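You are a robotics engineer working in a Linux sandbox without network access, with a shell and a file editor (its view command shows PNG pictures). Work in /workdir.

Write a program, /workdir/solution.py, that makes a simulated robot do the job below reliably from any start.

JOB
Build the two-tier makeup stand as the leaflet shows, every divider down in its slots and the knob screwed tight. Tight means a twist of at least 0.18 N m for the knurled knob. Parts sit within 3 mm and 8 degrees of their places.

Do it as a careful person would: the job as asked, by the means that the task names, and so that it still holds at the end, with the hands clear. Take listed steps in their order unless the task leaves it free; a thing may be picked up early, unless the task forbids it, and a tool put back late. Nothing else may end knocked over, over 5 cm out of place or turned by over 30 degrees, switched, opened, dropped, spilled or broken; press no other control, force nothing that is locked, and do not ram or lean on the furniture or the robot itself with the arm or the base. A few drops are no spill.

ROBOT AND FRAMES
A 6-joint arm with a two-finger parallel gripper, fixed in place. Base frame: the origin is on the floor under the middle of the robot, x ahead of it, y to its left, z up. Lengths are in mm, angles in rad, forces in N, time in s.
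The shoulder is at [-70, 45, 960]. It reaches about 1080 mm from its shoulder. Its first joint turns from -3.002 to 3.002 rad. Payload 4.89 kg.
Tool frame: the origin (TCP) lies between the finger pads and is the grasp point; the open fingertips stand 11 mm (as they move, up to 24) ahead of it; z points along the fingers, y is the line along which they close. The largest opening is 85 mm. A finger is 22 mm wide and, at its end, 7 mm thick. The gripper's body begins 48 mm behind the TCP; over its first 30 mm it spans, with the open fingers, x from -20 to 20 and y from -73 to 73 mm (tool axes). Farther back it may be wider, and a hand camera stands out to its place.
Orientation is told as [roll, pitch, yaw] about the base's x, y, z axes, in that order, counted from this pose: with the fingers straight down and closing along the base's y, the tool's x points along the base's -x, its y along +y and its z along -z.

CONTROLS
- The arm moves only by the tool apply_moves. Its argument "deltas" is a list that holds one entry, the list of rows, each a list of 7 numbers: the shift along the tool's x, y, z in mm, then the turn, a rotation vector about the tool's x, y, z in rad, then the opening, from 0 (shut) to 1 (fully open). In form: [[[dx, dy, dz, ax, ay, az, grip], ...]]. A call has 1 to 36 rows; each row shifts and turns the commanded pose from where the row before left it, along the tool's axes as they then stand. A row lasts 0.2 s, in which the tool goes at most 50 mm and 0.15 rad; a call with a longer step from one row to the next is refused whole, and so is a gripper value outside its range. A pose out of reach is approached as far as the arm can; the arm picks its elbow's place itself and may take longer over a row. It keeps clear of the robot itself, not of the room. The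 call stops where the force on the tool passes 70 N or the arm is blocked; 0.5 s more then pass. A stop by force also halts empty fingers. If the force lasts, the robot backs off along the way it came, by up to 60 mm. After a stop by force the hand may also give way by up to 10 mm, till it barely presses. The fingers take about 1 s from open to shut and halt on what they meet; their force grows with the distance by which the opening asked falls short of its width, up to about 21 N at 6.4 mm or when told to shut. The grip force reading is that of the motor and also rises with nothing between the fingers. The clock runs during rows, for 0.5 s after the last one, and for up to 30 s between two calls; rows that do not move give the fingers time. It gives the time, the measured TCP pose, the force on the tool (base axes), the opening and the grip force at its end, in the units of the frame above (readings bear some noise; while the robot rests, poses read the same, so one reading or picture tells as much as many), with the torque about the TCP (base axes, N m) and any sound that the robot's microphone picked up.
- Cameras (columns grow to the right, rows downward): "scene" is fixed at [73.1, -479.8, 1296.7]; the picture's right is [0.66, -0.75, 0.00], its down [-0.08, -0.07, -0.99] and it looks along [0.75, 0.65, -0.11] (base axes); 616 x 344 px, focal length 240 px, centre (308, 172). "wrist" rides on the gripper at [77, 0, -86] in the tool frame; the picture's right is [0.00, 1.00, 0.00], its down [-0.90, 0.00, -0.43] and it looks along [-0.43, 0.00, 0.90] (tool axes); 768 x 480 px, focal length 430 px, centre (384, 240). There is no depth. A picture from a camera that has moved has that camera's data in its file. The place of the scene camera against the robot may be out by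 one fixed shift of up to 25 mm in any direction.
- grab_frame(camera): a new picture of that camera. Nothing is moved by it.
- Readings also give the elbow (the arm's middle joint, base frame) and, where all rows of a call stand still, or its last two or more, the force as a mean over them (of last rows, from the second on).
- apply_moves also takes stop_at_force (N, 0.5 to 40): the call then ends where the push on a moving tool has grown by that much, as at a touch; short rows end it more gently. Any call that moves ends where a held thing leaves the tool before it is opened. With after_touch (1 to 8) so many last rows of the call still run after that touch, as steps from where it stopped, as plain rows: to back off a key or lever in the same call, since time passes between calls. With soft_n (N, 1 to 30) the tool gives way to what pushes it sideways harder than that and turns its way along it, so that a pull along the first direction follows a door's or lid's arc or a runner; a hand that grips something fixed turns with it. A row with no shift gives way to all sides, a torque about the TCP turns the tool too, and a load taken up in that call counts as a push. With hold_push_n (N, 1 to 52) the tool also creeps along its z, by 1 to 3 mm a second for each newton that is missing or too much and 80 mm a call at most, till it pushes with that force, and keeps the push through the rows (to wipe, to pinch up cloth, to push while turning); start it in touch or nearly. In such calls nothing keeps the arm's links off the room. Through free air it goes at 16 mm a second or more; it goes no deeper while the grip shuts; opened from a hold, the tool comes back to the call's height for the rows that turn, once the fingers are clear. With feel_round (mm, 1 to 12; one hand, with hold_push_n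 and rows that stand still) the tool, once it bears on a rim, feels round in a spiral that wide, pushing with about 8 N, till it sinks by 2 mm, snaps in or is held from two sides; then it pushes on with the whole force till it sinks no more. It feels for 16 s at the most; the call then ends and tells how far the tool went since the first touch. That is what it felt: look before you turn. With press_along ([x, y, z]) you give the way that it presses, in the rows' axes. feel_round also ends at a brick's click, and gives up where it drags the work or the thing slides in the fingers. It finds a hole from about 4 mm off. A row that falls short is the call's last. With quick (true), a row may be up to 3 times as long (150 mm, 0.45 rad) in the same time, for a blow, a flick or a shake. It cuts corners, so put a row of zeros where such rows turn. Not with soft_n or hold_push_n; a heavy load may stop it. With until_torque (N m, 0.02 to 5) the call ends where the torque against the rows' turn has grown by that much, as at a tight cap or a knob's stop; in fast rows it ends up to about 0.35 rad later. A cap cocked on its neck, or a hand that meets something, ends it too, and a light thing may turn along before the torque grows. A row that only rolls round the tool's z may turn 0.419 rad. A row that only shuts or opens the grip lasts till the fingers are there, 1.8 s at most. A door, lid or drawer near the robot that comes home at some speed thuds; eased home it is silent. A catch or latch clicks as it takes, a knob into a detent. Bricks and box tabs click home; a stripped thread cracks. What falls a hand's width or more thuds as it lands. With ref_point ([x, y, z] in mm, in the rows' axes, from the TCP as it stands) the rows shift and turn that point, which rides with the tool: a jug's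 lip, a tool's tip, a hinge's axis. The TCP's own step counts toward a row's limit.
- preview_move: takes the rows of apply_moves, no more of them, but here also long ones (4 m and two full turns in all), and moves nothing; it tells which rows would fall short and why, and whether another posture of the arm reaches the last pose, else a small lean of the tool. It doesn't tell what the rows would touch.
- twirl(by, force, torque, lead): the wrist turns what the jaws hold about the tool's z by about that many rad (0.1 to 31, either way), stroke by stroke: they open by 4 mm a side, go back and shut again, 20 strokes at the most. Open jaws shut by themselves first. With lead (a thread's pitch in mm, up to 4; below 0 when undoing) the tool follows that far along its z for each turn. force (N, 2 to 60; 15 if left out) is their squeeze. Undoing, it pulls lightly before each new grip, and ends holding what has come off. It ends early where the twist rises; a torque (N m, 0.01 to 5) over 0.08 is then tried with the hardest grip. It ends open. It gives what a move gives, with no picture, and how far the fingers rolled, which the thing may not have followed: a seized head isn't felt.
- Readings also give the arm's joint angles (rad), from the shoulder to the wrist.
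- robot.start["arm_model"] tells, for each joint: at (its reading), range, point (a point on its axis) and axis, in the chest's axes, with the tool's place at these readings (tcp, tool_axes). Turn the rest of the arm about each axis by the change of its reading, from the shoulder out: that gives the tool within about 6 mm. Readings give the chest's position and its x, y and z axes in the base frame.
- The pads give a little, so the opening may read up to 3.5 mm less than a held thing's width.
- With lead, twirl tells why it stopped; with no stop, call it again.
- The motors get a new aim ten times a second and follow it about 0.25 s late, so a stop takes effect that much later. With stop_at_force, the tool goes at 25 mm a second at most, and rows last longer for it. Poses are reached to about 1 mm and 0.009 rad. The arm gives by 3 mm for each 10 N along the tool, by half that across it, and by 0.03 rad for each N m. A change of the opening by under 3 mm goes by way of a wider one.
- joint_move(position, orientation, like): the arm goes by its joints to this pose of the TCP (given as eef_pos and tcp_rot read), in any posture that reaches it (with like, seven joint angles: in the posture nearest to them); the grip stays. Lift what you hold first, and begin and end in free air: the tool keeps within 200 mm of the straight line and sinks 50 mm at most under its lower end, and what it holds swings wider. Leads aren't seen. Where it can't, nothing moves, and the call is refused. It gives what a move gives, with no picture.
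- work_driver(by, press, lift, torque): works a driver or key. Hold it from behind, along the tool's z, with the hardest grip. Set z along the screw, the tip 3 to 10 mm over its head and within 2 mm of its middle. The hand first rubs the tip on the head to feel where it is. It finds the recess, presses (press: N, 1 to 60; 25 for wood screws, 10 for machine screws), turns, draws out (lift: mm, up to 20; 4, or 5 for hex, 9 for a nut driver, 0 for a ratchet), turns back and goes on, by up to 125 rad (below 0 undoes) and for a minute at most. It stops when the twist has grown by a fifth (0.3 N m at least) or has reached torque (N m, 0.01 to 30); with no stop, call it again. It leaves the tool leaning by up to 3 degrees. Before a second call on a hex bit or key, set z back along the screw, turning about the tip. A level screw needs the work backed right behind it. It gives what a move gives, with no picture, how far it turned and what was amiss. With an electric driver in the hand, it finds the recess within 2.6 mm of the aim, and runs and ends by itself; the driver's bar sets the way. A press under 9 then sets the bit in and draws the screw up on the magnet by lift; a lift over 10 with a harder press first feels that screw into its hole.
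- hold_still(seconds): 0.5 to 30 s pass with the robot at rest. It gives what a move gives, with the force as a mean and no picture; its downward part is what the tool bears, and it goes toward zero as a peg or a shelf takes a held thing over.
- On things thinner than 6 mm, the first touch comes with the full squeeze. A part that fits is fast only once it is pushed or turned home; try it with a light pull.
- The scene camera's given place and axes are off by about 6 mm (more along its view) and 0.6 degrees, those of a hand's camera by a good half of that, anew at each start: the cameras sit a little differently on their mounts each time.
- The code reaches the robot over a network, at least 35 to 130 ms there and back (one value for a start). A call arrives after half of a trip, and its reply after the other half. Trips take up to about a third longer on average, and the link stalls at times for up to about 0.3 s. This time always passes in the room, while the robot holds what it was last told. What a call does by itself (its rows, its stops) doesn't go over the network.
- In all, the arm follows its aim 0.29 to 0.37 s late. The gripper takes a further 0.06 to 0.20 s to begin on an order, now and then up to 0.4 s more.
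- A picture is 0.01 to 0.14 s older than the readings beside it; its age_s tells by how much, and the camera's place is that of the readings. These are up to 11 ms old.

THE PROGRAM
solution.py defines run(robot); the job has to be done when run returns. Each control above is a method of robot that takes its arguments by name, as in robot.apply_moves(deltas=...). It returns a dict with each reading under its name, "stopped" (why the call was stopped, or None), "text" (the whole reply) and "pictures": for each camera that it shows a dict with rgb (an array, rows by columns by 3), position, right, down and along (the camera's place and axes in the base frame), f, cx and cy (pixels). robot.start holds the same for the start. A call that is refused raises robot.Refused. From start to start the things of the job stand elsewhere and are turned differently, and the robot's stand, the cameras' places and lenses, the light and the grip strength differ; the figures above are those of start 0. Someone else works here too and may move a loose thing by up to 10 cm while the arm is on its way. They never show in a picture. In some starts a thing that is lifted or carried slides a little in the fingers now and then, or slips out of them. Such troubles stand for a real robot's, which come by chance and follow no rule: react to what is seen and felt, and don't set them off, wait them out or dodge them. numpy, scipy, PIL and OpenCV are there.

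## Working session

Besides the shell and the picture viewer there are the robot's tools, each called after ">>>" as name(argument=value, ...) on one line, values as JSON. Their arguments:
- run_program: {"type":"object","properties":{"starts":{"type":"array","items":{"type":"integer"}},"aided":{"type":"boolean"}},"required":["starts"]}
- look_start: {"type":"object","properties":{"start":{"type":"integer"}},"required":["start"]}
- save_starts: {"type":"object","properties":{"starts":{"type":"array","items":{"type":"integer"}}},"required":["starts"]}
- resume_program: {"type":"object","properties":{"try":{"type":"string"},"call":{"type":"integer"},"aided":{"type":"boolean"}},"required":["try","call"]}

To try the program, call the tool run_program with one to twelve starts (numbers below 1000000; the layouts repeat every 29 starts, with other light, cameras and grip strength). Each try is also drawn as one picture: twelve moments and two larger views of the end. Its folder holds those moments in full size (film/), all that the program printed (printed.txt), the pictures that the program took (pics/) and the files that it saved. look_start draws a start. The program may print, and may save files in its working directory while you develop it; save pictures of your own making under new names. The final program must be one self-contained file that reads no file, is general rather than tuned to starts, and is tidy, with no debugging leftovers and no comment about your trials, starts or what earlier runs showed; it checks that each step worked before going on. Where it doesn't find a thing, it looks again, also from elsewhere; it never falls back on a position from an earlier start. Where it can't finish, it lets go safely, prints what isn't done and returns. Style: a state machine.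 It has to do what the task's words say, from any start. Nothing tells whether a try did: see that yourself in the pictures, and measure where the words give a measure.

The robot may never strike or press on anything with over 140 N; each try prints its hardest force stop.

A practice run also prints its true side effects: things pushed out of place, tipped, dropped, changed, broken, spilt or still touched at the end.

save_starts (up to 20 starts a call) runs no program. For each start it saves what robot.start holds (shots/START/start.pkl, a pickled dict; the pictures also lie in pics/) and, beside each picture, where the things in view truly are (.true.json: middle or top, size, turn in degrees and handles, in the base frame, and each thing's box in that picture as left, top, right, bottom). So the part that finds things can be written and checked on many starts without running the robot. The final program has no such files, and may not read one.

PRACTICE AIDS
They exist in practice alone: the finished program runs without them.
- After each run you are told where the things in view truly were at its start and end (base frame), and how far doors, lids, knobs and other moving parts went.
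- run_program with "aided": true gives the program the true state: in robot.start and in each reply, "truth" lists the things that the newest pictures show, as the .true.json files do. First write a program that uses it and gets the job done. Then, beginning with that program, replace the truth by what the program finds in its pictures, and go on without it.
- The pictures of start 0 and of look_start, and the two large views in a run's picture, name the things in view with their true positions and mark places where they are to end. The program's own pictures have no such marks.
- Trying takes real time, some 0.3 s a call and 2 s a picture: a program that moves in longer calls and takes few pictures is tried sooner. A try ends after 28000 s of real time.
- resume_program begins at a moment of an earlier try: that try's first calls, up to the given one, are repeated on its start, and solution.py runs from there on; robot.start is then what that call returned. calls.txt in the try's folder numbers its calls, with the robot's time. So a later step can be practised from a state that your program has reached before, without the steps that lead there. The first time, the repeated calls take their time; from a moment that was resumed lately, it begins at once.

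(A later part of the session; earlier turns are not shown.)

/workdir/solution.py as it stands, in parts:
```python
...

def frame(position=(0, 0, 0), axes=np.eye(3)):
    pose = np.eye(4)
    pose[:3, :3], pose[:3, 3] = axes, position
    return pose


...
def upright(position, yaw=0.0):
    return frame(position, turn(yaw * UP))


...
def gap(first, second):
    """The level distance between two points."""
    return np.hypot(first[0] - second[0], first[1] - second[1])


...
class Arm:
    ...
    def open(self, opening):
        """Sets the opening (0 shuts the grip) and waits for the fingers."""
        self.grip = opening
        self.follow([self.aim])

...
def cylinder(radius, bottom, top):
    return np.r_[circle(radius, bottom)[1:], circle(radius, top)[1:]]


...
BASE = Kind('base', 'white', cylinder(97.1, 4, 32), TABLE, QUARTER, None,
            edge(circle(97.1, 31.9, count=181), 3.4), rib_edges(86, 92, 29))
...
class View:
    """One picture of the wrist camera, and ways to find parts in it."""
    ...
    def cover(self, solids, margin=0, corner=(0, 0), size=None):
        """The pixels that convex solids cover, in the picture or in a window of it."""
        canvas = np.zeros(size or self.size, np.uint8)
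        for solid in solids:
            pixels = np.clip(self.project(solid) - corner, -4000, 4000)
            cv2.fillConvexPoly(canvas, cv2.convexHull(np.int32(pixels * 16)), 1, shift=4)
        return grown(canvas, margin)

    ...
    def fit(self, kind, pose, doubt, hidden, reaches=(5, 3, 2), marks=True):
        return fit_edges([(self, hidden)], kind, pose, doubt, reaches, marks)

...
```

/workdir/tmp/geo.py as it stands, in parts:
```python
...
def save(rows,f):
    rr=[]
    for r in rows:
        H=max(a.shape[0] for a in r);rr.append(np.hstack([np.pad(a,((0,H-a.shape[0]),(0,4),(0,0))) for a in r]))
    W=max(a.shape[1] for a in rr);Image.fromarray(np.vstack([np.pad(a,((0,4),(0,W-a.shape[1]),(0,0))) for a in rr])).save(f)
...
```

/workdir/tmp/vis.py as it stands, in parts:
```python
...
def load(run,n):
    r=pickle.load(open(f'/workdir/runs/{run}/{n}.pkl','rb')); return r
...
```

>>> run_program(starts=[201,215,229,243,257,271,285,299,313,327,341,355])

```text
start 201: the program ran to its end; ended at 910 s after 437 calls; force stops 0; side effects: none; picture: runs/028_start201/film.png
truly, at the start (base frame, mm): stand base middle [478.0, 567.0, 811.0], turned 56.0 degrees; tall hub middle [377.0, 779.0, 771.0], turned 130.0 degrees; short hub middle [647.0, 496.0, 755.0], turned 154.0 degrees; upper tier middle [622.0, 292.0, 749.0], turned 133.0 degrees; tall divider middle [254.0, 742.0, 776.0], turned 47.0 degrees; tall divider middle [281.0, 718.0, 776.0], turned 47.0 degrees; tall divider middle [307.0, 693.0, 776.0], turned 47.0 degrees; tall divider middle [333.0, 668.0, 776.0], turned 47.0 degrees; short divider middle [731.0, 464.0, 766.0], turned 33.0 degrees; short divider middle [751.0, 434.0, 766.0], turned 33.0 degrees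; short divider middle [770.0, 404.0, 766.0], turned 33.0 degrees; short divider middle [790.0, 373.0, 766.0], turned 33.0 degrees; top disc middle [280.0, 916.0, 744.0], turned -165.0 degrees; knurled knob middle [232.0, 577.0, 752.0], turned -175.0 degrees
truly, at the end (base frame, mm): stand base middle [478.0, 567.0, 811.0], turned 56.0 degrees; short hub middle [478.0, 567.0, 849.0], turned 147.0 degrees; upper tier middle [478.0, 567.0, 827.0], turned 146.0 degrees; tall divider middle [449.0, 524.0, 786.0], turned 57.0 degrees; tall divider middle [434.0, 597.0, 786.0], turned -34.0 degrees; tall divider middle [521.0, 538.0, 786.0], turned -34.0 degrees; short divider middle [512.0, 545.0, 842.0], turned -34.0 degrees; short divider middle [501.0, 602.0, 842.0], turned 57.0 degrees; short divider middle [444.0, 590.0, 842.0], turned -33.0 degrees; short divider middle [456.0, 533.0, 842.0], turned 57.0 degrees; top disc middle [478.0, 567.0, 868.0], turned -64.0 degrees; knurled knob middle [478.0, 567.0, 885.0], turned -87.0 degrees; divider holder middle [294.0, 705.0, 749.0], turned -43.0 degrees; leaflet middle [741.0, 707.0, 873.0], turned -47.0 degrees; divider holder middle [762.0, 417.0, 749.0], turned -57.0 degrees
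The stand is built and its knob is tight.

start 215: the program ran to its end; ended at 957 s after 472 calls; force stops 0; side effects: none; picture: runs/028_start215/film.png
truly, at the start (base frame, mm): stand base middle [728.0, -149.0, 811.0], turned 47.0 degrees; tall hub middle [734.0, 198.0, 771.0], turned -125.0 degrees; short hub middle [527.0, -187.0, 755.0], turned 167.0 degrees; upper tier middle [637.0, -480.0, 749.0], turned 132.0 degrees; tall divider middle [654.0, 174.0, 776.0], turned -34.0 degrees; tall divider middle [634.0, 144.0, 776.0], turned -34.0 degrees; tall divider middle [614.0, 114.0, 776.0], turned -34.0 degrees; tall divider middle [594.0, 84.0, 776.0], turned -34.0 degrees; short divider middle [808.0, -374.0, 766.0], turned 1.0 degrees; short divider middle [809.0, -410.0, 766.0], turned 1.0 degrees; short divider middle [809.0, -446.0, 766.0], turned 1.0 degrees; short divider middle [810.0, -482.0, 766.0], turned 1.0 degrees; top disc middle [854.0, 129.0, 744.0], turned 112.0 degrees; knurled knob middle [501.0, 85.0, 752.0], turned -74.0 degrees
truly, at the end (base frame, mm): stand base middle [727.0, -149.0, 811.0], turned 47.0 degrees; short hub middle [727.0, -150.0, 849.0], turned -134.0 degrees; upper tier middle [727.0, -149.0, 827.0], turned 137.0 degrees; tall divider middle [692.0, -187.0, 786.0], turned 47.0 degrees; tall divider middle [690.0, -114.0, 786.0], turned -43.0 degrees; tall divider middle [763.0, -111.0, 786.0], turned 48.0 degrees; short divider middle [757.0, -178.0, 842.0], turned -44.0 degrees; short divider middle [755.0, -119.0, 842.0], turned 47.0 degrees; short divider middle [697.0, -120.0, 842.0], turned -44.0 degrees; short divider middle [698.0, -180.0, 842.0], turned 46.0 degrees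; top disc middle [727.0, -149.0, 868.0], turned 91.0 degrees; knurled knob middle [727.0, -149.0, 885.0], turned 5.0 degrees; leaflet middle [1021.0, -132.0, 873.0], turned -95.0 degrees; divider holder middle [624.0, 129.0, 749.0], turned -124.0 degrees; divider holder middle [809.0, -428.0, 749.0], turned -89.0 degrees
The stand is built and its knob is tight.

start 229: the program ran to its end; ended at 902 s after 449 calls; force stops 0; side effects: none; picture: runs/028_start229/film.png
truly, at the start (base frame, mm): stand base middle [430.0, 566.0, 811.0], turned -44.0 degrees; tall hub middle [253.0, 516.0, 771.0], turned 58.0 degrees; short hub middle [351.0, 436.0, 755.0], turned 40.0 degrees; upper tier middle [682.0, 356.0, 749.0], turned -64.0 degrees; tall divider middle [234.0, 769.0, 776.0], turned 81.0 degrees; tall divider middle [269.0, 763.0, 776.0], turned 81.0 degrees; tall divider middle [305.0, 757.0, 776.0], turned 81.0 degrees; tall divider middle [340.0, 751.0, 776.0], turned 81.0 degrees; short divider middle [724.0, 586.0, 766.0], turned 34.0 degrees; short divider middle [744.0, 557.0, 766.0], turned 34.0 degrees; short divider middle [764.0, 527.0, 766.0], turned 34.0 degrees; short divider middle [785.0, 497.0, 766.0], turned 34.0 degrees; top disc middle [507.0, 714.0, 744.0], turned 113.0 degrees; knurled knob middle [196.0, 605.0, 752.0], turned 159.0 degrees; divider holder middle [287.0, 760.0, 749.0], turned -9.0 degrees
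truly, at the end (base frame, mm): stand base middle [490.0, 538.0, 811.0], turned -44.0 degrees; short hub middle [490.0, 538.0, 849.0], turned -44.0 degrees; upper tier middle [490.0, 538.0, 827.0], turned -44.0 degrees; tall divider middle [527.0, 502.0, 786.0], turned -44.0 degrees; tall divider middle [452.0, 575.0, 786.0], turned -44.0 degrees; tall divider middle [454.0, 501.0, 786.0], turned 46.0 degrees; short divider middle [462.0, 509.0, 842.0], turned 46.0 degrees; short divider middle [462.0, 567.0, 842.0], turned -44.0 degrees; short divider middle [519.0, 568.0, 842.0], turned 46.0 degrees; short divider middle [520.0, 509.0, 842.0], turned -44.0 degrees; top disc middle [490.0, 538.0, 868.0], turned 114.0 degrees; knurled knob middle [490.0, 538.0, 885.0], turned -117.0 degrees; divider holder middle [755.0, 541.0, 749.0], turned -56.0 degrees; leaflet middle [609.0, 843.0, 873.0], turned -50.0 degrees; divider holder middle [287.0, 760.0, 749.0], turned -9.0 degrees
The stand is built and its knob is tight.

start 243: the program ran to its end; ended at 918 s after 446 calls; force stops 0; side effects: none; picture: runs/028_start243/film.png
truly, at the start (base frame, mm): stand base middle [444.0, 559.0, 811.0], turned 49.0 degrees; tall hub middle [293.0, 757.0, 771.0], turned 115.0 degrees; short hub middle [245.0, 690.0, 755.0], turned -133.0 degrees; upper tier middle [647.0, 332.0, 749.0], turned -43.0 degrees; tall divider middle [132.0, 862.0, 776.0], turned 69.0 degrees; tall divider middle [166.0, 850.0, 776.0], turned 69.0 degrees; tall divider middle [199.0, 837.0, 776.0], turned 69.0 degrees; tall divider middle [233.0, 824.0, 776.0], turned 69.0 degrees; short divider middle [679.0, 581.0, 766.0], turned 50.0 degrees; short divider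 middle [706.0, 558.0, 766.0], turned 50.0 degrees; short divider middle [734.0, 535.0, 766.0], turned 50.0 degrees; short divider middle [761.0, 512.0, 766.0], turned 50.0 degrees; top disc middle [406.0, 732.0, 744.0], turned -129.0 degrees; knurled knob middle [352.0, 922.0, 752.0], turned -66.0 degrees; divider holder middle [720.0, 546.0, 749.0], turned -40.0 degrees
truly, at the end (base frame, mm): stand base middle [444.0, 559.0, 811.0], turned 49.0 degrees; short hub middle [444.0, 560.0, 849.0], turned 139.0 degrees; upper tier middle [444.0, 560.0, 827.0], turned -41.0 degrees; tall divider middle [410.0, 521.0, 786.0], turned 49.0 degrees; tall divider middle [405.0, 594.0, 786.0], turned -41.0 degrees; tall divider middle [483.0, 526.0, 786.0], turned -41.0 degrees; short divider middle [475.0, 533.0, 842.0], turned -41.0 degrees; short divider middle [472.0, 591.0, 842.0], turned 49.0 degrees; short divider middle [413.0, 587.0, 842.0], turned -40.0 degrees; short divider middle [417.0, 529.0, 842.0], turned 49.0 degrees; top disc middle [444.0, 560.0, 868.0], turned -125.0 degrees; knurled knob middle [444.0, 559.0, 885.0], turned 9.0 degrees; divider holder middle [720.0, 546.0, 749.0], turned -40.0 degrees; leaflet middle [648.0, 892.0, 873.0], turned -43.0 degrees
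The stand is built and its knob is tight.

start 257: the program ran to its end; ended at 928 s after 449 calls; force stops 0; side effects: none; picture: runs/028_start257/film.png
truly, at the start (base frame, mm): stand base middle [502.0, 698.0, 811.0], turned -140.0 degrees; tall hub middle [155.0, 768.0, 771.0], turned -174.0 degrees; short hub middle [548.0, 352.0, 755.0], turned 100.0 degrees; upper tier middle [741.0, 267.0, 749.0], turned -43.0 degrees; tall divider middle [232.0, 882.0, 776.0], turned 24.0 degrees; tall divider middle [247.0, 849.0, 776.0], turned 24.0 degrees; tall divider middle [262.0, 816.0, 776.0], turned 24.0 degrees; tall divider middle [277.0, 783.0, 776.0], turned 24.0 degrees; short divider middle [628.0, 586.0, 766.0], turned 64.0 degrees; short divider middle [660.0, 571.0, 766.0], turned 64.0 degrees; short divider middle [692.0, 555.0, 766.0], turned 64.0 degrees; short divider middle [725.0, 539.0, 766.0], turned 64.0 degrees; top disc middle [374.0, 604.0, 744.0], turned 30.0 degrees; knurled knob middle [260.0, 652.0, 752.0], turned -98.0 degrees
truly, at the end (base frame, mm): stand base middle [502.0, 697.0, 811.0], turned -140.0 degrees; short hub middle [502.0, 698.0, 849.0], turned 130.0 degrees; upper tier middle [502.0, 698.0, 827.0], turned -50.0 degrees; tall divider middle [535.0, 658.0, 786.0], turned 130.0 degrees; tall divider middle [462.0, 665.0, 786.0], turned 40.0 degrees; tall divider middle [469.0, 737.0, 786.0], turned 130.0 degrees; short divider middle [534.0, 725.0, 842.0], turned 40.0 degrees; short divider middle [475.0, 729.0, 842.0], turned 130.0 degrees; short divider middle [470.0, 671.0, 842.0], turned 40.0 degrees; short divider middle [528.0, 666.0, 842.0], turned 130.0 degrees; top disc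 middle [502.0, 698.0, 868.0], turned 26.0 degrees; knurled knob middle [502.0, 697.0, 885.0], turned -3.0 degrees; divider holder middle [677.0, 563.0, 749.0], turned -26.0 degrees; leaflet middle [787.0, 772.0, 873.0], turned -45.0 degrees; divider holder middle [254.0, 833.0, 749.0], turned -66.0 degrees
The stand is built and its knob is tight.

start 271: the program ran to its end; ended at 948 s after 470 calls; force stops 0; side effects: none; picture: runs/028_start271/film.png
truly, at the start (base frame, mm): stand base middle [488.0, 446.0, 811.0], turned -29.0 degrees; tall hub middle [294.0, 594.0, 771.0], turned 94.0 degrees; short hub middle [720.0, 404.0, 755.0], turned 7.0 degrees; upper tier middle [603.0, 215.0, 749.0], turned 8.0 degrees; tall divider middle [334.0, 738.0, 776.0], turned 40.0 degrees; tall divider middle [357.0, 710.0, 776.0], turned 40.0 degrees; tall divider middle [380.0, 682.0, 776.0], turned 40.0 degrees; tall divider middle [403.0, 655.0, 776.0], turned 40.0 degrees; short divider middle [761.0, 339.0, 766.0], turned 54.0 degrees; short divider middle [790.0, 318.0, 766.0], turned 54.0 degrees; short divider middle [819.0, 297.0, 766.0], turned 54.0 degrees; short divider middle [849.0, 276.0, 766.0], turned 54.0 degrees; top disc middle [235.0, 644.0, 744.0], turned 120.0 degrees; knurled knob middle [385.0, 573.0, 752.0], turned -66.0 degrees; divider holder middle [369.0, 696.0, 749.0], turned -50.0 degrees
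truly, at the end (base frame, mm): stand base middle [488.0, 446.0, 811.0], turned -29.0 degrees; short hub middle [488.0, 446.0, 849.0], turned 61.0 degrees; upper tier middle [488.0, 446.0, 827.0], turned 60.0 degrees; tall divider middle [463.0, 401.0, 786.0], turned 60.0 degrees; tall divider middle [443.0, 472.0, 786.0], turned -29.0 degrees; tall divider middle [513.0, 492.0, 786.0], turned 61.0 degrees; tall divider middle [533.0, 421.0, 786.0], turned -30.0 degrees; short divider middle [524.0, 426.0, 842.0], turned -30.0 degrees; short divider middle [508.0, 482.0, 842.0], turned 60.0 degrees; short divider middle [452.0, 466.0, 842.0], turned -30.0 degrees; short divider middle [468.0, 411.0, 842.0], turned 60.0 degrees; top disc middle [488.0, 446.0, 868.0], turned 89.0 degrees; knurled knob middle [488.0, 446.0, 885.0], turned 34.0 degrees; divider holder middle [369.0, 696.0, 749.0], turned -50.0 degrees; leaflet middle [719.0, 731.0, 873.0], turned -36.0 degrees; divider holder middle [805.0, 307.0, 749.0], turned -35.0 degrees
The stand is built and its knob is tight.

start 285: the program ran to its end; ended at 875 s after 437 calls; force stops 0; side effects: none; picture: runs/028_start285/film.png
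truly, at the start (base frame, mm): stand base middle [587.0, 491.0, 811.0], turned -132.0 degrees; tall hub middle [541.0, 722.0, 771.0], turned 169.0 degrees; short hub middle [550.0, 321.0, 755.0], turned 28.0 degrees; upper tier middle [760.0, 158.0, 749.0], turned -62.0 degrees; tall divider middle [280.0, 747.0, 776.0], turned 44.0 degrees; tall divider middle [305.0, 721.0, 776.0], turned 44.0 degrees; tall divider middle [330.0, 695.0, 776.0], turned 44.0 degrees; tall divider middle [355.0, 669.0, 776.0], turned 44.0 degrees; short divider middle [791.0, 447.0, 766.0], turned 6.0 degrees; short divider middle [794.0, 411.0, 766.0], turned 6.0 degrees; short divider middle [798.0, 375.0, 766.0], turned 6.0 degrees; short divider middle [801.0, 339.0, 766.0], turned 6.0 degrees; top disc middle [365.0, 916.0, 744.0], turned 160.0 degrees; knurled knob middle [382.0, 529.0, 752.0], turned 116.0 degrees
truly, at the end (base frame, mm): stand base middle [587.0, 491.0, 811.0], turned -132.0 degrees; short hub middle [587.0, 491.0, 849.0], turned 48.0 degrees; upper tier middle [587.0, 491.0, 827.0], turned -42.0 degrees; tall divider middle [552.0, 453.0, 786.0], turned 48.0 degrees; tall divider middle [547.0, 526.0, 786.0], turned -41.0 degrees; tall divider middle [622.0, 530.0, 786.0], turned 48.0 degrees; tall divider middle [627.0, 456.0, 786.0], turned -42.0 degrees; short divider middle [560.0, 461.0, 842.0], turned 48.0 degrees; short divider middle [556.0, 519.0, 842.0], turned -42.0 degrees; short divider middle [615.0, 521.0, 842.0], turned 48.0 degrees; short divider middle [618.0, 464.0, 842.0], turned -42.0 degrees; top disc middle [587.0, 491.0, 868.0], turned -107.0 degrees; knurled knob middle [587.0, 491.0, 885.0], turned -156.0 degrees; divider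 holder middle [796.0, 395.0, 749.0], turned -84.0 degrees; leaflet middle [780.0, 771.0, 873.0], turned -50.0 degrees; divider holder middle [317.0, 708.0, 749.0], turned -46.0 degrees
The stand is built and its knob is tight.

start 299: the program ran to its end; ended at 982 s after 497 calls; force stops 0; side effects: none; picture: runs/028_start299/film.png
truly, at the start (base frame, mm): stand base middle [648.0, 616.0, 811.0], turned 78.0 degrees; tall hub middle [470.0, 540.0, 771.0], turned -76.0 degrees; short hub middle [747.0, 337.0, 755.0], turned -49.0 degrees; upper tier middle [821.0, 197.0, 749.0], turned 88.0 degrees; tall divider middle [381.0, 822.0, 776.0], turned 31.0 degrees; tall divider middle [399.0, 791.0, 776.0], turned 31.0 degrees; tall divider middle [418.0, 760.0, 776.0], turned 31.0 degrees; tall divider middle [437.0, 729.0, 776.0], turned 31.0 degrees; short divider middle [790.0, 449.0, 766.0], turned 59.0 degrees; short divider middle [821.0, 431.0, 766.0], turned 59.0 degrees; short divider middle [852.0, 413.0, 766.0], turned 59.0 degrees; short divider middle [883.0, 394.0, 766.0], turned 59.0 degrees; top disc middle [270.0, 732.0, 744.0], turned -74.0 degrees
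truly, at the end (base frame, mm): stand base middle [648.0, 616.0, 811.0], turned 78.0 degrees; short hub middle [648.0, 616.0, 849.0], turned -12.0 degrees; upper tier middle [648.0, 616.0, 827.0], turned 168.0 degrees; tall divider middle [638.0, 565.0, 786.0], turned 78.0 degrees; tall divider middle [659.0, 668.0, 786.0], turned -102.0 degrees; tall divider middle [699.0, 605.0, 786.0], turned 168.0 degrees; tall divider middle [596.0, 627.0, 786.0], turned -11.0 degrees; short divider middle [689.0, 607.0, 842.0], turned -12.0 degrees; short divider middle [608.0, 625.0, 842.0], turned -12.0 degrees; short divider middle [657.0, 657.0, 842.0], turned -103.0 degrees; short divider middle [639.0, 576.0, 842.0], turned -102.0 degrees; top disc middle [649.0, 616.0, 868.0], turned -108.0 degrees; knurled knob middle [648.0, 616.0, 885.0], turned -152.0 degrees; leaflet middle [888.0, 781.0, 873.0], turned -55.0 degrees; divider holder middle [837.0, 421.0, 749.0], turned -30.0 degrees; divider holder middle [408.0, 776.0, 749.0], turned -59.0 degrees
The stand is built and its knob is tight.

start 313: the program ran to its end; ended at 903 s after 441 calls; force stops 0; side effects: none; picture: runs/028_start313/film.png
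truly, at the start (base frame, mm): stand base middle [513.0, 607.0, 811.0], turned -128.0 degrees; tall hub middle [258.0, 755.0, 771.0], turned 24.0 degrees; short hub middle [304.0, 609.0, 755.0], turned -48.0 degrees; upper tier middle [721.0, 287.0, 749.0], turned -126.0 degrees; tall divider middle [334.0, 956.0, 776.0], turned 22.0 degrees; tall divider middle [348.0, 923.0, 776.0], turned 22.0 degrees; tall divider middle [361.0, 890.0, 776.0], turned 22.0 degrees; tall divider middle [375.0, 857.0, 776.0], turned 22.0 degrees; short divider middle [721.0, 477.0, 766.0], turned 52.0 degrees; short divider middle [750.0, 455.0, 766.0], turned 52.0 degrees; top disc middle [408.0, 739.0, 744.0], turned -157.0 degrees
truly, at the end (base frame, mm): stand base middle [513.0, 609.0, 811.0], turned -127.0 degrees; tall hub middle [513.0, 609.0, 787.0], turned -38.0 degrees; short hub middle [513.0, 609.0, 849.0], turned -127.0 degrees; upper tier middle [513.0, 609.0, 827.0], turned -127.0 degrees; tall divider middle [471.0, 641.0, 786.0], turned -37.0 degrees; tall divider middle [555.0, 577.0, 786.0], turned 143.0 degrees; tall divider middle [482.0, 567.0, 786.0], turned -127.0 degrees; short divider middle [546.0, 584.0, 842.0], turned -37.0 degrees; short divider middle [537.0, 642.0, 842.0], turned 53.0 degrees; short divider middle [480.0, 634.0, 842.0], turned -37.0 degrees; short divider middle [488.0, 576.0, 842.0], turned 54.0 degrees; top disc middle [513.0, 609.0, 868.0], turned -172.0 degrees; knurled knob middle [513.0, 609.0, 885.0], turned -137.0 degrees; divider holder middle [764.0, 443.0, 749.0], turned -38.0 degrees; leaflet middle [772.0, 850.0, 873.0], turned -42.0 degrees; divider holder middle [354.0, 907.0, 749.0], turned -67.0 degrees
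The stand is built and its knob is tight.

start 327: the program ran to its end; ended at 1012 s after 484 calls; force stops 0; side effects: none; picture: runs/028_start327/film.png
truly, at the start (base frame, mm): stand base middle [437.0, 627.0, 811.0], turned -77.0 degrees; tall hub middle [479.0, 416.0, 771.0], turned 18.0 degrees; short hub middle [305.0, 502.0, 755.0], turned 110.0 degrees; upper tier middle [706.0, 280.0, 749.0], turned 113.0 degrees; tall divider middle [290.0, 908.0, 776.0], turned 26.0 degrees; tall divider middle [305.0, 875.0, 776.0], turned 26.0 degrees; tall divider middle [321.0, 843.0, 776.0], turned 26.0 degrees; tall divider middle [336.0, 810.0, 776.0], turned 26.0 degrees; short divider middle [593.0, 521.0, 766.0], turned 79.0 degrees; short divider middle [628.0, 514.0, 766.0], turned 79.0 degrees; short divider middle [663.0, 507.0, 766.0], turned 79.0 degrees; short divider middle [699.0, 500.0, 766.0], turned 79.0 degrees; top disc middle [182.0, 639.0, 744.0], turned -110.0 degrees; knurled knob middle [251.0, 577.0, 752.0], turned -131.0 degrees
truly, at the end (base frame, mm): stand base middle [440.0, 707.0, 811.0], turned -80.0 degrees; short hub middle [439.0, 707.0, 849.0], turned 100.0 degrees; upper tier middle [440.0, 707.0, 827.0], turned 100.0 degrees; tall divider middle [449.0, 656.0, 786.0], turned -80.0 degrees; tall divider middle [389.0, 698.0, 786.0], turned -170.0 degrees; tall divider middle [430.0, 758.0, 786.0], turned 101.0 degrees; tall divider middle [491.0, 716.0, 786.0], turned 10.0 degrees; short divider middle [480.0, 714.0, 842.0], turned 10.0 degrees; short divider middle [433.0, 749.0, 842.0], turned 100.0 degrees; short divider middle [399.0, 701.0, 842.0], turned 10.0 degrees; short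 divider middle [446.0, 667.0, 842.0], turned 100.0 degrees; top disc middle [439.0, 707.0, 868.0], turned -122.0 degrees; knurled knob middle [440.0, 707.0, 885.0], turned -39.0 degrees; divider holder middle [313.0, 859.0, 749.0], turned -64.0 degrees; leaflet middle [708.0, 757.0, 873.0], turned -54.0 degrees; divider holder middle [646.0, 511.0, 749.0], turned -11.0 degrees
The stand is built and its knob is tight.

start 341: the program ran to its end; ended at 941 s after 461 calls; force stops 0; side effects: none; picture: runs/028_start341/film.png
truly, at the start (base frame, mm): stand base middle [428.0, 673.0, 811.0], turned 68.0 degrees; tall hub middle [123.0, 657.0, 771.0], turned 50.0 degrees; short hub middle [304.0, 449.0, 755.0], turned -143.0 degrees; upper tier middle [696.0, 329.0, 749.0], turned 135.0 degrees; tall divider middle [130.0, 804.0, 776.0], turned 37.0 degrees; tall divider middle [151.0, 776.0, 776.0], turned 37.0 degrees; tall divider middle [173.0, 747.0, 776.0], turned 37.0 degrees; tall divider middle [194.0, 718.0, 776.0], turned 37.0 degrees; short divider middle [578.0, 565.0, 766.0], turned 72.0 degrees; short divider middle [612.0, 554.0, 766.0], turned 72.0 degrees; short divider middle [646.0, 543.0, 766.0], turned 72.0 degrees; short divider middle [680.0, 531.0, 766.0], turned 72.0 degrees; top disc middle [51.0, 856.0, 744.0], turned 158.0 degrees; knurled knob middle [123.0, 930.0, 752.0], turned -96.0 degrees; divider holder middle [162.0, 761.0, 749.0], turned -53.0 degrees
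truly, at the end (base frame, mm): stand base middle [428.0, 673.0, 811.0], turned 68.0 degrees; short hub middle [428.0, 673.0, 849.0], turned 158.0 degrees; upper tier middle [428.0, 673.0, 827.0], turned 157.0 degrees; tall divider middle [408.0, 625.0, 786.0], turned 68.0 degrees; tall divider middle [379.0, 693.0, 786.0], turned -21.0 degrees; tall divider middle [476.0, 654.0, 786.0], turned -22.0 degrees; short divider middle [466.0, 657.0, 842.0], turned -23.0 degrees; short divider middle [443.0, 711.0, 842.0], turned 68.0 degrees; short divider middle [390.0, 689.0, 842.0], turned -22.0 degrees; short divider middle [412.0, 634.0, 842.0], turned 67.0 degrees; top disc middle [428.0, 673.0, 868.0], turned 113.0 degrees; knurled knob middle [428.0, 673.0, 885.0], turned 3.0 degrees; leaflet middle [670.0, 784.0, 873.0], turned -44.0 degrees; divider holder middle [630.0, 548.0, 749.0], turned -18.0 degrees; divider holder middle [161.0, 762.0, 749.0], turned -53.0 degrees
The stand is built and its knob is tight.

start 355: the program ran to its end; ended at 873 s after 427 calls; force stops 0; side effects: none; picture: runs/028_start355/film.png
truly, at the start (base frame, mm): stand base middle [446.0, 584.0, 811.0], turned -43.0 degrees; tall hub middle [252.0, 717.0, 771.0], turned -85.0 degrees; short hub middle [537.0, 434.0, 755.0], turned 140.0 degrees; upper tier middle [636.0, 309.0, 749.0], turned 26.0 degrees; tall divider middle [254.0, 866.0, 776.0], turned 38.0 degrees; tall divider middle [276.0, 838.0, 776.0], turned 38.0 degrees; tall divider middle [298.0, 809.0, 776.0], turned 38.0 degrees; tall divider middle [321.0, 781.0, 776.0], turned 38.0 degrees; short divider middle [713.0, 544.0, 766.0], turned 32.0 degrees; short divider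 middle [732.0, 513.0, 766.0], turned 32.0 degrees; short divider middle [752.0, 483.0, 766.0], turned 32.0 degrees; short divider middle [771.0, 452.0, 766.0], turned 32.0 degrees; top disc middle [372.0, 906.0, 744.0], turned -150.0 degrees; knurled knob middle [282.0, 556.0, 752.0], turned 145.0 degrees; divider holder middle [287.0, 823.0, 749.0], turned -52.0 degrees
truly, at the end (base frame, mm): stand base middle [446.0, 584.0, 811.0], turned -43.0 degrees; short hub middle [446.0, 584.0, 849.0], turned 135.0 degrees; upper tier middle [446.0, 584.0, 827.0], turned 48.0 degrees; tall divider middle [411.0, 547.0, 786.0], turned 48.0 degrees; tall divider middle [408.0, 620.0, 786.0], turned 138.0 degrees; tall divider middle [484.0, 550.0, 786.0], turned -43.0 degrees; short divider middle [418.0, 555.0, 842.0], turned 48.0 degrees; short divider middle [415.0, 612.0, 842.0], turned 139.0 degrees; short divider middle [474.0, 615.0, 842.0], turned 48.0 degrees; short divider middle [476.0, 557.0, 842.0], turned -41.0 degrees; top disc middle [446.0, 584.0, 868.0], turned -34.0 degrees; knurled knob middle [446.0, 584.0, 885.0], turned -108.0 degrees; leaflet middle [661.0, 817.0, 873.0], turned -46.0 degrees; divider holder middle [287.0, 823.0, 749.0], turned -52.0 degrees; divider holder middle [742.0, 498.0, 749.0], turned -58.0 degrees
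The stand is built and its knob is tight.
```

```bash
cd /workdir && cmp solution.py tmp/final_a.py && echo same && ls runs/028_start201 runs/028_start201/film && head -c 1500 runs/028_start201/calls.txt; echo; grep -n -i twirl runs/028_start201/calls.txt | cut -c1-400; cat runs/028_start201/printed.txt; ls runs/028_start201/pics | tail -5
```

```text
same
runs/028_start201:
calls.txt
film
film.png
pics
printed.txt
solution.py

runs/028_start201/film:
00_0s.png
01_45s.png
02_71s.png
03_116s.png
04_151s.png
05_213s.png
06_267s.png
07_371s.png
08_457s.png
09_626s.png
10_795s.png
11_910s.png
1 4.0 s apply_moves
2 4.0 s grab_frame
3 7.5 s apply_moves
4 7.5 s grab_frame
5 11.0 s apply_moves
6 11.1 s grab_frame
7 15.1 s apply_moves
8 15.2 s grab_frame
9 19.0 s apply_moves
10 19.1 s grab_frame
11 22.3 s apply_moves
12 22.4 s grab_frame
13 28.6 s apply_moves
14 28.6 s grab_frame
15 32.3 s apply_moves
16 32.4 s grab_frame
17 37.1 s apply_moves
18 37.2 s grab_frame
19 41.3 s apply_moves
20 41.3 s grab_frame
21 44.8 s apply_moves
22 44.9 s grab_frame
23 50.0 s apply_moves
24 50.1 s grab_frame
25 53.5 s apply_moves
26 53.6 s grab_frame
27 58.5 s apply_moves
28 58.6 s grab_frame
29 59.7 s apply_moves
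30 62.1 s apply_moves
31 62.1 s grab_frame
32 63.5 s apply_moves
33 65.0 s apply_moves
34 65.1 s grab_frame
35 67.1 s apply_moves
36 71.3 s apply_moves
37 71.4 s grab_frame
38 72.5 s apply_moves
39 73.7 s apply_moves
40 73.8 s grab_frame
41 79.7 s apply_moves
42 84.3 s apply_moves
43 86.6 s apply_moves
44 87.6 s apply_moves
45 89.0 s apply_moves
46 90.8 s apply_moves
47 94.3 s apply_moves
48 94.4 s grab_frame
49 97.4 s apply_moves
50 97.4 s grab_frame
51 101.9 s apply_moves
52 102.0 s grab_frame
53 103.3 s apply_moves
54 105.9 s apply_moves
55 106.0 s grab_frame
56 107.3 s apply_moves
57 108.9 s apply_moves
58 109.0 s grab_frame
59 111.7 s apply_moves
60 115.9 s apply_moves
61 116.0 s grab_frame
62 117.1 s apply_moves
63 120.9 s apply_moves
64 121.0 s grab_frame
65 122.1 s apply_moves
66 122.2 s grab_frame
67 124.6 s apply_moves
68 126.2 s apply_moves
69 127.7 s apply_moves
70
430:430 794.5 s twirl
431:431 862.7 s twirl
432:432 890.0 s twirl
433:433 904.7 s twirl
The stand is built and its knob is tight.
467_wrist.png
469_wrist.json
469_wrist.png
488_wrist.json
488_wrist.png
```

View /workdir/runs/028_start327/film.png

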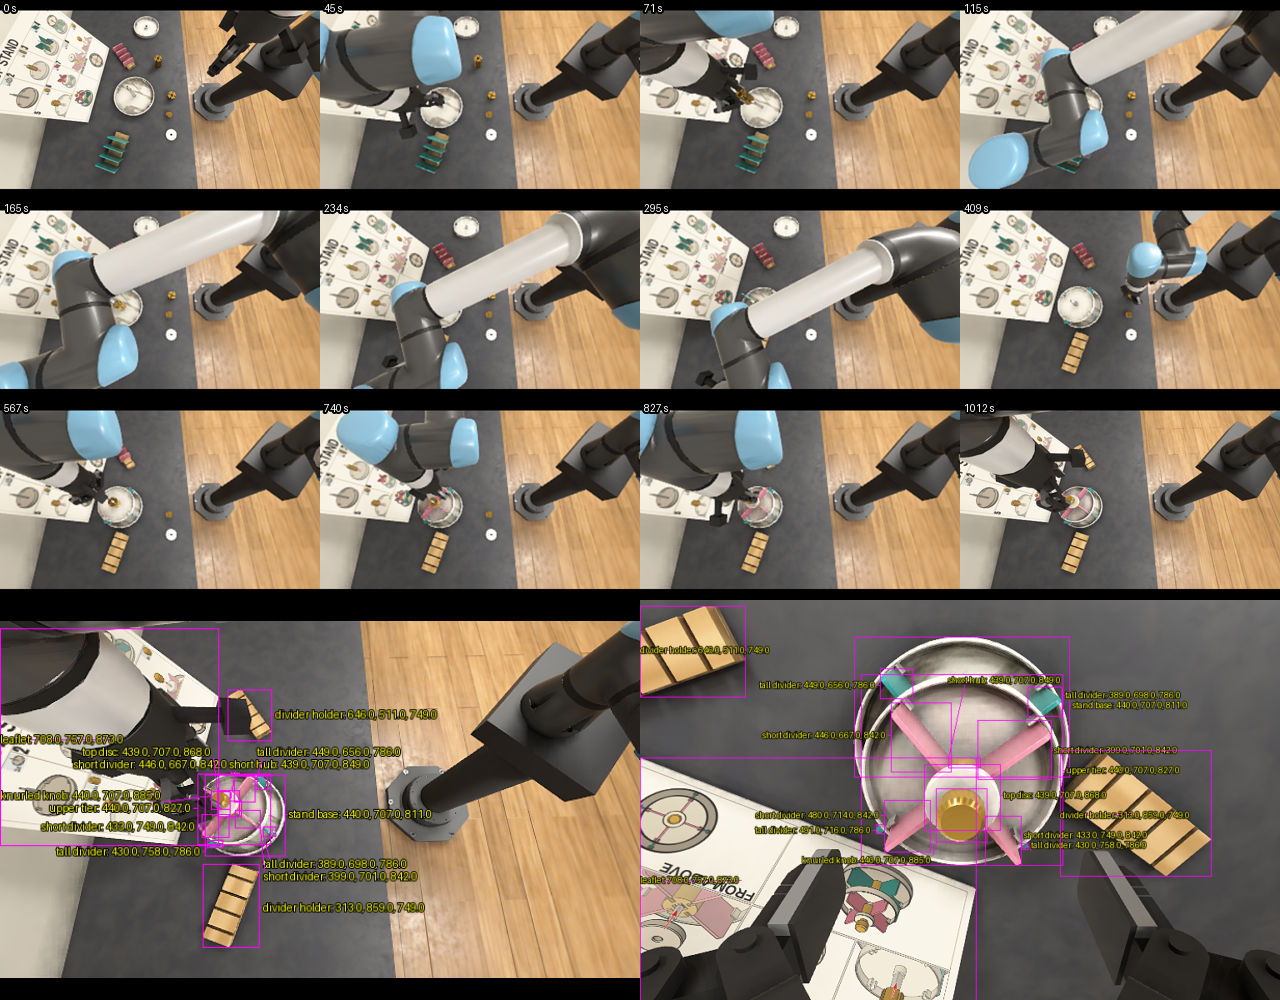

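```bash
cd /workdir && cat > tmp/t41.py <<'EOF'
# the lower tier of each try, in the last look at the stand before the upper tier goes on
import sys, glob, json, os, numpy as np, cv2
from PIL import Image
exec(open('/workdir/solution.py').read())
ends = {201:(478,567),215:(727,-149),229:(490,538),243:(444,559),257:(502,697),271:(488,446),285:(587,491),299:(648,616),313:(513,609),327:(440,707),341:(428,673),355:(446,584)}
tiles = []
for s, xy in ends.items():
    best = None
    for f in sorted(glob.glob(f'/workdir/runs/028_start{s}/pics/*_wrist.png'))[1:]:
        p = json.load(open(f[:-4] + '.json'))
        c, a = np.array(p['position']), np.array(p['along'])
        if gap(c + a * (801 - c[2]) / a[2], xy) > 90 or not 200 < (801 - c[2]) / a[2] < 270: continue
        p['rgb'] = np.array(Image.open(f).convert('RGB')); v = View(p, np.eye(4), 85)
        n = (v.masks['teal'] & v.cover([cylinder(100, 740, 820) + [*xy, 0]])).sum()
        if best is None or n > best[0]: best = n, f, p['rgb']
    im = cv2.resize(best[2][20:460, 164:604], (320, 320), interpolation=cv2.INTER_AREA)
    cv2.putText(im, f'{s} {os.path.basename(best[1])[:3]}', (4, 18), 0, 0.6, (255, 255, 0), 2); tiles.append(im)
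Image.fromarray(np.vstack([np.hstack(tiles[i:i + 4]) for i in range(0, 12, 4)])).save('/workdir/tmp/m.png')
EOF
python3 tmp/t41.py; for s in 201 215 229 243 257 271 285 299 313 327 341 355; do echo -n "$s pics $(grep -c grab runs/028_start$s/calls.txt) twirl: "; grep twirl runs/028_start$s/calls.txt | awk '{printf "%s ", $2}'; echo; done; cat runs/028_start201/pics/488_wrist.json | head -c 600; echo; grep twirl runs/026_start86/log.txt | cut -c1-260
```

```text
201 pics 118 twirl: 794.5 862.7 890.0 904.7 
215 pics 136 twirl: 851.5 913.5 939.5 952.0 
229 pics 124 twirl: 791.1 856.9 884.2 896.4 
243 pics 119 twirl: 809.3 873.5 900.0 912.7 
257 pics 123 twirl: 819.2 884.0 910.8 923.3 
271 pics 122 twirl: 838.8 902.2 929.5 942.1 
285 pics 118 twirl: 765.3 830.0 856.9 870.0 
299 pics 135 twirl: 876.8 937.8 964.0 976.6 
313 pics 118 twirl: 794.3 859.4 885.8 898.3 
327 pics 132 twirl: 899.5 965.8 993.2 1006.2 
341 pics 125 twirl: 827.3 894.5 922.8 935.5 
355 pics 115 twirl: 761.6 827.3 854.3 867.3 
{"position": [416.7, 483.9, 1075.2], "right": [-0.8056, 0.5924, 0.001], "down": [0.5335, 0.7246, 0.4361], "along": [0.2576, 0.352, -0.8999], "f": 430.1, "cx": 384.0, "cy": 240.0, "age_s": 0.117}
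 751.9    #410 twirl [450.3, 621.1, 904.6] 14.992 None
 815.0    #411 twirl [450.3, 621.2, 902.0] 14.992 None
 841.5    #412 twirl [449.3, 620.8, 901.3] 3.089 the twist at the wrist rose to the torque asked for
 854.2    #413 twirl [449.4, 620.8, 901.1] 0.0 the twist at the wrist rose to the torque asked for
```

View /workdir/tmp/m.png

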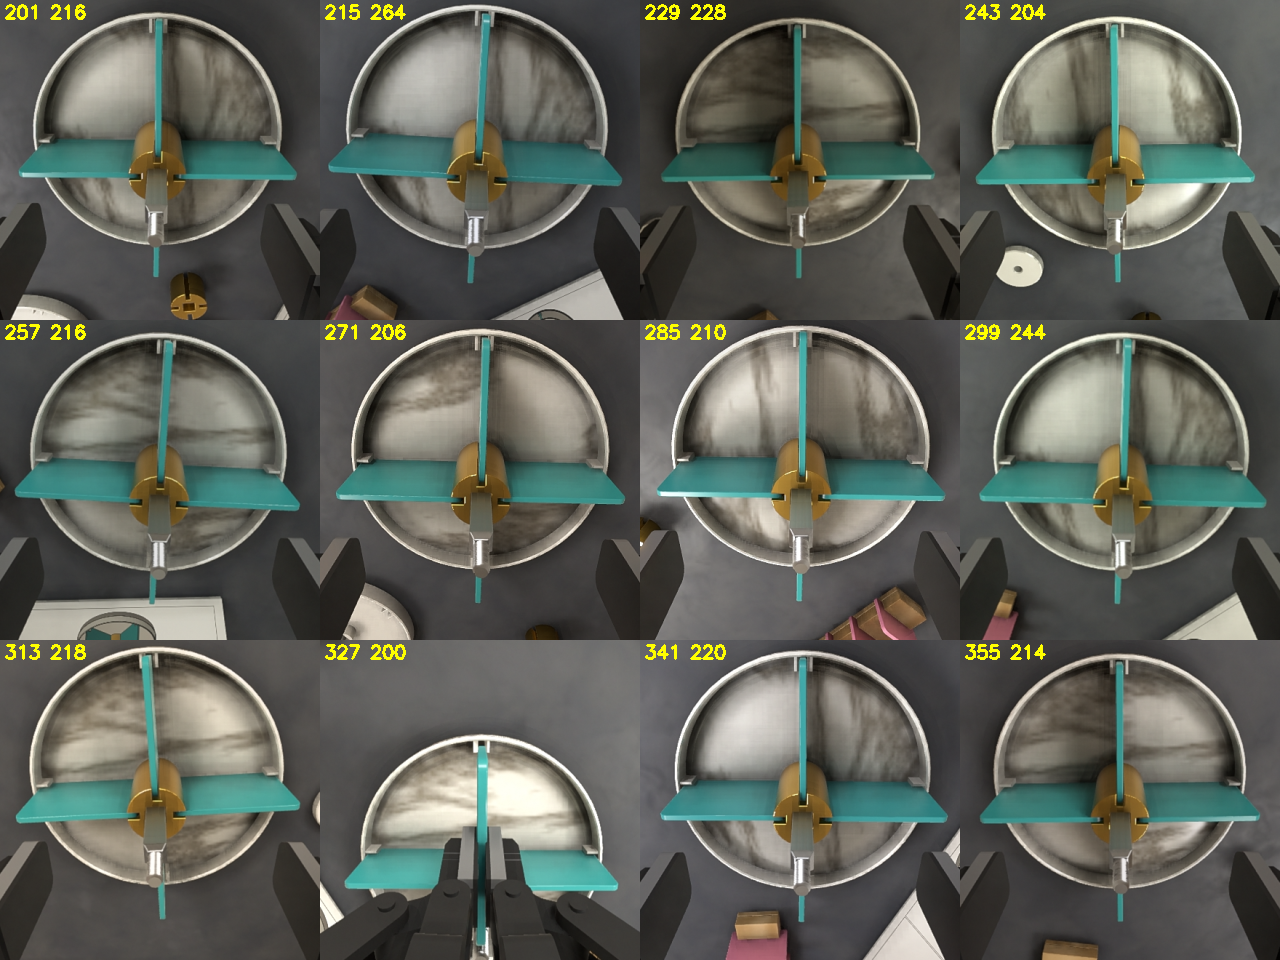

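```bash
cd /workdir && cat > tmp/t42.py <<'EOF'
# searches (three close views with lean 0.1) and the stand's place over time, from the saved pictures
import sys, glob, json, os, numpy as np, cv2
from PIL import Image
exec(open('/workdir/solution.py').read())
tiles = []
for s in (201, 215, 229, 243, 257, 271, 285, 299, 313, 327, 341, 355):
    fs = sorted(glob.glob(f'/workdir/runs/028_start{s}/pics/*_wrist.png'))[1:]
    ps = [json.load(open(f[:-4] + '.json')) for f in fs]
    at = []
    for p in ps:
        c, a = np.array(p['position']), np.array(p['along']); d = (760 - c[2]) / a[2]; at.append((d, c + a * d, a))
    hits = [i for i in range(1, len(ps) - 1) if all(abs(at[j][0] - 270) < 6 and gap(at[j][1], at[i][1]) < 8 for j in (i - 1, i, i + 1))
            and at[i - 1][2] @ at[i + 1][2] < 0.97]
    print(s, [(i + 1, os.path.basename(fs[i])[:3], at[i][1][:2].round()) for i in hits])
    for i in hits:
        for j in (i - 3, i):
            im = cv2.resize(np.array(Image.open(fs[j]).convert('RGB')), (320, 200), interpolation=cv2.INTER_AREA)
            cv2.putText(im, f'{s} p{j + 1}', (4, 18), 0, 0.6, (255, 255, 0), 2); tiles.append(im)
tiles += [np.zeros((200, 320, 3), np.uint8)] * (-len(tiles) % 4)
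Image.fromarray(np.vstack([np.hstack(tiles[i:i + 4]) for i in range(0, len(tiles), 4)])).save('/workdir/tmp/m.png')
for s, a, b in ((229, (430, 566), (490, 538)), (327, (437, 627), (440, 707))):
    out = []
    for i, f in enumerate(sorted(glob.glob(f'/workdir/runs/028_start{s}/pics/*_wrist.png'))[1:60]):
        p = json.load(open(f[:-4] + '.json')); p['rgb'] = np.array(Image.open(f).convert('RGB')); v = View(p, np.eye(4), 60)
        sh = [v.fit(BASE, upright((*xy, 740)), (8, 8, 8, 0.02, 0.02, 0), v.fingers, (12, 6, 3), marks=False)[1] for xy in (a, b)]
        if max(sh) > 0.6: out.append('p%d:%s(z%.0f)' % (i + 1, 'old' if sh[0] > sh[1] else 'NEW', v.tool[2, 3]))
    print(s, ' '.join(out))
EOF
python3 tmp/t42.py
```

```text
201 []
215 []
229 []
243 []
257 []
271 []
285 []
299 []
313 []
327 []
341 []
355 []Traceback (most recent call last):
  File "/workdir/tmp/t42.py", line 20, in <module>
    Image.fromarray(np.vstack([np.hstack(tiles[i:i + 4]) for i in range(0, len(tiles), 4)])).save('/workdir/tmp/m.png')
                    ~~~~~~~~~^^^^^^^^^^^^^^^^^^^^^^^^^^^^^^^^^^^^^^^^^^^^^^^^^^^^^^^^^^^^^^
    return _nx.concatenate(arrs, 0, dtype=dtype, casting=casting)
           ~~~~~~~~~~~~~~~^^^^^^^^^^^^^^^^^^^^^^^^^^^^^^^^^^^^^^^
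ValueError: need at least one array to concatenate
```

View /workdir/tmp/m.png

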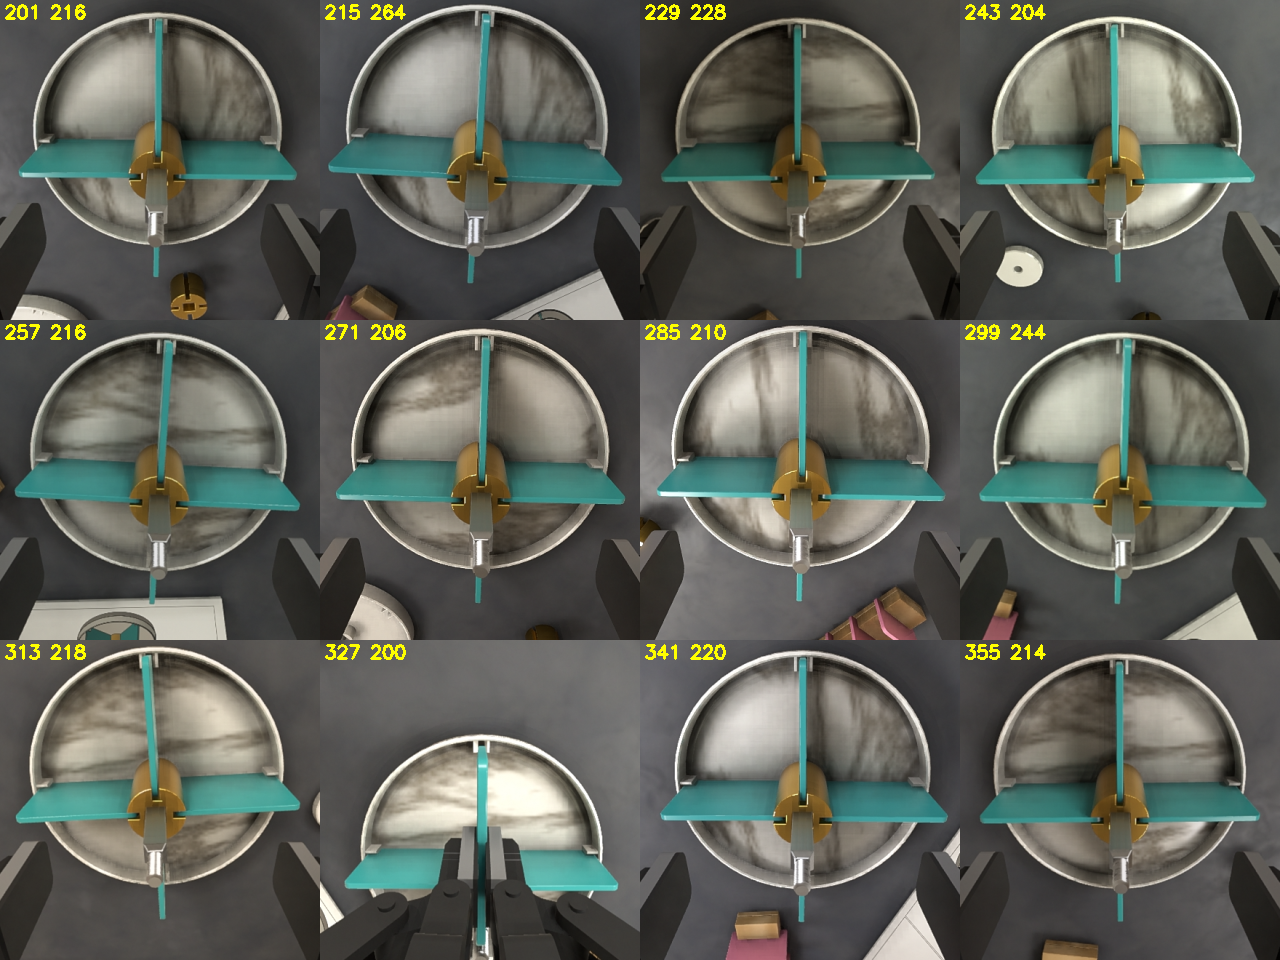

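```bash
cd /workdir && sed -i 's/d = (760 - c\[2\])/d = (780 - c[2])/; s/^for s in (201, 215, 229, 243, 257, 271, 285, 299, 313, 327, 341, 355):/for s in (91, 88, 86, 201, 215, 229, 243, 257, 271, 285, 299, 313, 327, 341, 355):/; s#    fs = sorted(glob.glob(f./workdir/runs/028_start{s}#    fs = sorted(glob.glob(f'"'"'/workdir/runs/02{8 if s > 200 else 6}_start{s}#; s/    for i in hits:/    for i in hits * (s > 200):/' tmp/t42.py && python3 tmp/t42.py
```

```text
91 [(42, '164', array([375., 844.]))]
88 [(119, '476', array([543., 400.]))]
86 []
201 []
215 []
229 []
243 [(112, '461', array([542., 400.]))]
257 []
271 []
285 []
299 [(127, '512', array([472., 566.]))]
313 []
327 [(75, '299', array([525., 619.])), (83, '328', array([376., 523.]))]
341 [(118, '476', array([472., 497.]))]
355 []
229 p1:old(z1111) p3:old(z1113) p4:old(z1110) p6:old(z1107) p7:NEW(z905) p8:NEW(z1109) p9:NEW(z1112) p11:NEW(z1112) p12:NEW(z1113) p13:NEW(z1106) p14:NEW(z905) p15:NEW(z1109) p16:NEW(z1132) p17:NEW(z905) p18:NEW(z906) p23:NEW(z969) p24:NEW(z956) p25:NEW(z956) p26:NEW(z912) p27:NEW(z942) p31:NEW(z966) p32:NEW(z894) p33:NEW(z894) p34:NEW(z911) p35:NEW(z942) p39:NEW(z965) p40:NEW(z892) p41:NEW(z910) p42:NEW(z943) p46:NEW(z966) p49:NEW(z908) p54:NEW(z966) p58:NEW(z910)
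327 p1:old(z1111) p2:old(z1110) p4:old(z1109) p5:old(z1109) p6:NEW(z906) p7:NEW(z1110) p8:NEW(z904) p9:NEW(z1109) p10:NEW(z1154) p11:NEW(z907) p12:NEW(z904) p17:NEW(z968) p18:NEW(z960) p19:NEW(z911) p20:NEW(z942) p24:NEW(z965) p25:NEW(z892) p26:NEW(z892) p27:NEW(z911) p28:NEW(z942) p32:NEW(z967) p33:NEW(z892) p34:NEW(z892) p35:NEW(z892) p36:NEW(z911) p37:NEW(z941) p41:NEW(z965) p42:NEW(z891) p43:NEW(z911) p44:NEW(z939) p48:NEW(z970) p49:NEW(z897) p50:NEW(z911)
```

View /workdir/tmp/m.png

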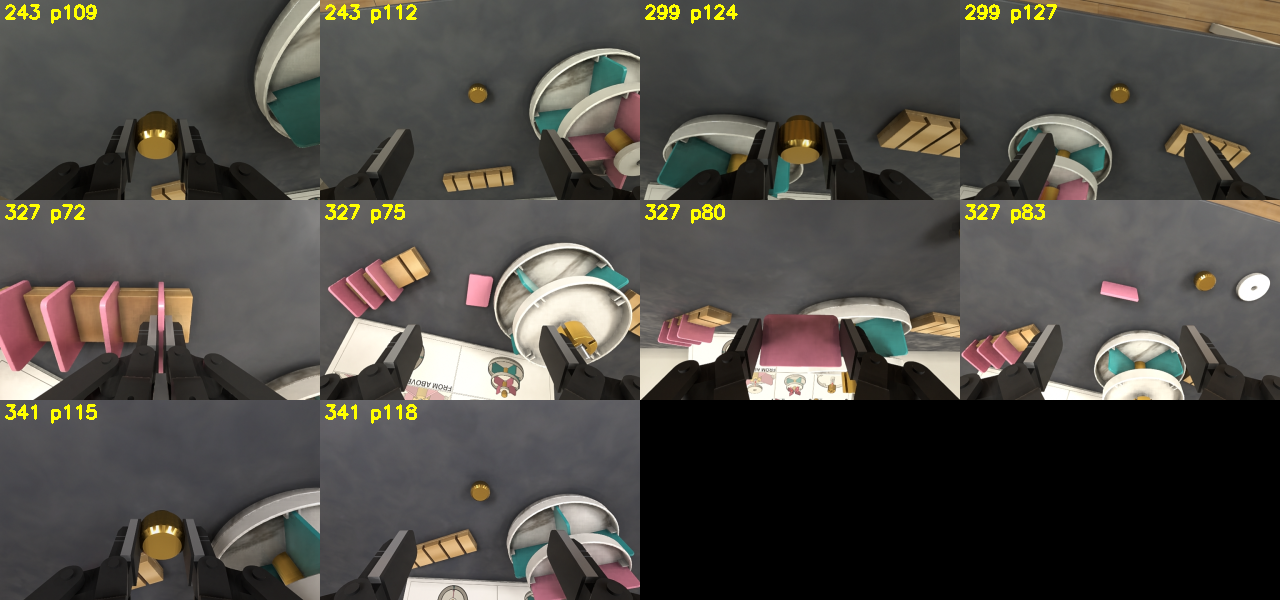

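```bash
cd /workdir && cat > tmp/t43.py <<'EOF'
import sys, glob, json, os, numpy as np, cv2
from PIL import Image
rows = []
for s, a in ((327, 67), (327, 73), (327, 79), (243, 105), (299, 120), (341, 111)):
    fs = sorted(glob.glob(f'/workdir/runs/028_start{s}/pics/*_wrist.png'))[1:]
    row = []
    for n in range(a, a + 6):
        im = cv2.resize(np.array(Image.open(fs[n - 1]).convert('RGB')), (256, 160), interpolation=cv2.INTER_AREA)
        cv2.putText(im, f'{s} p{n}', (4, 16), 0, 0.5, (255, 255, 0), 2); row.append(im)
    rows.append(np.hstack(row))
Image.fromarray(np.vstack(rows)).save('/workdir/tmp/m2.png')
EOF
python3 tmp/t43.py
```

```text
(no output)
```

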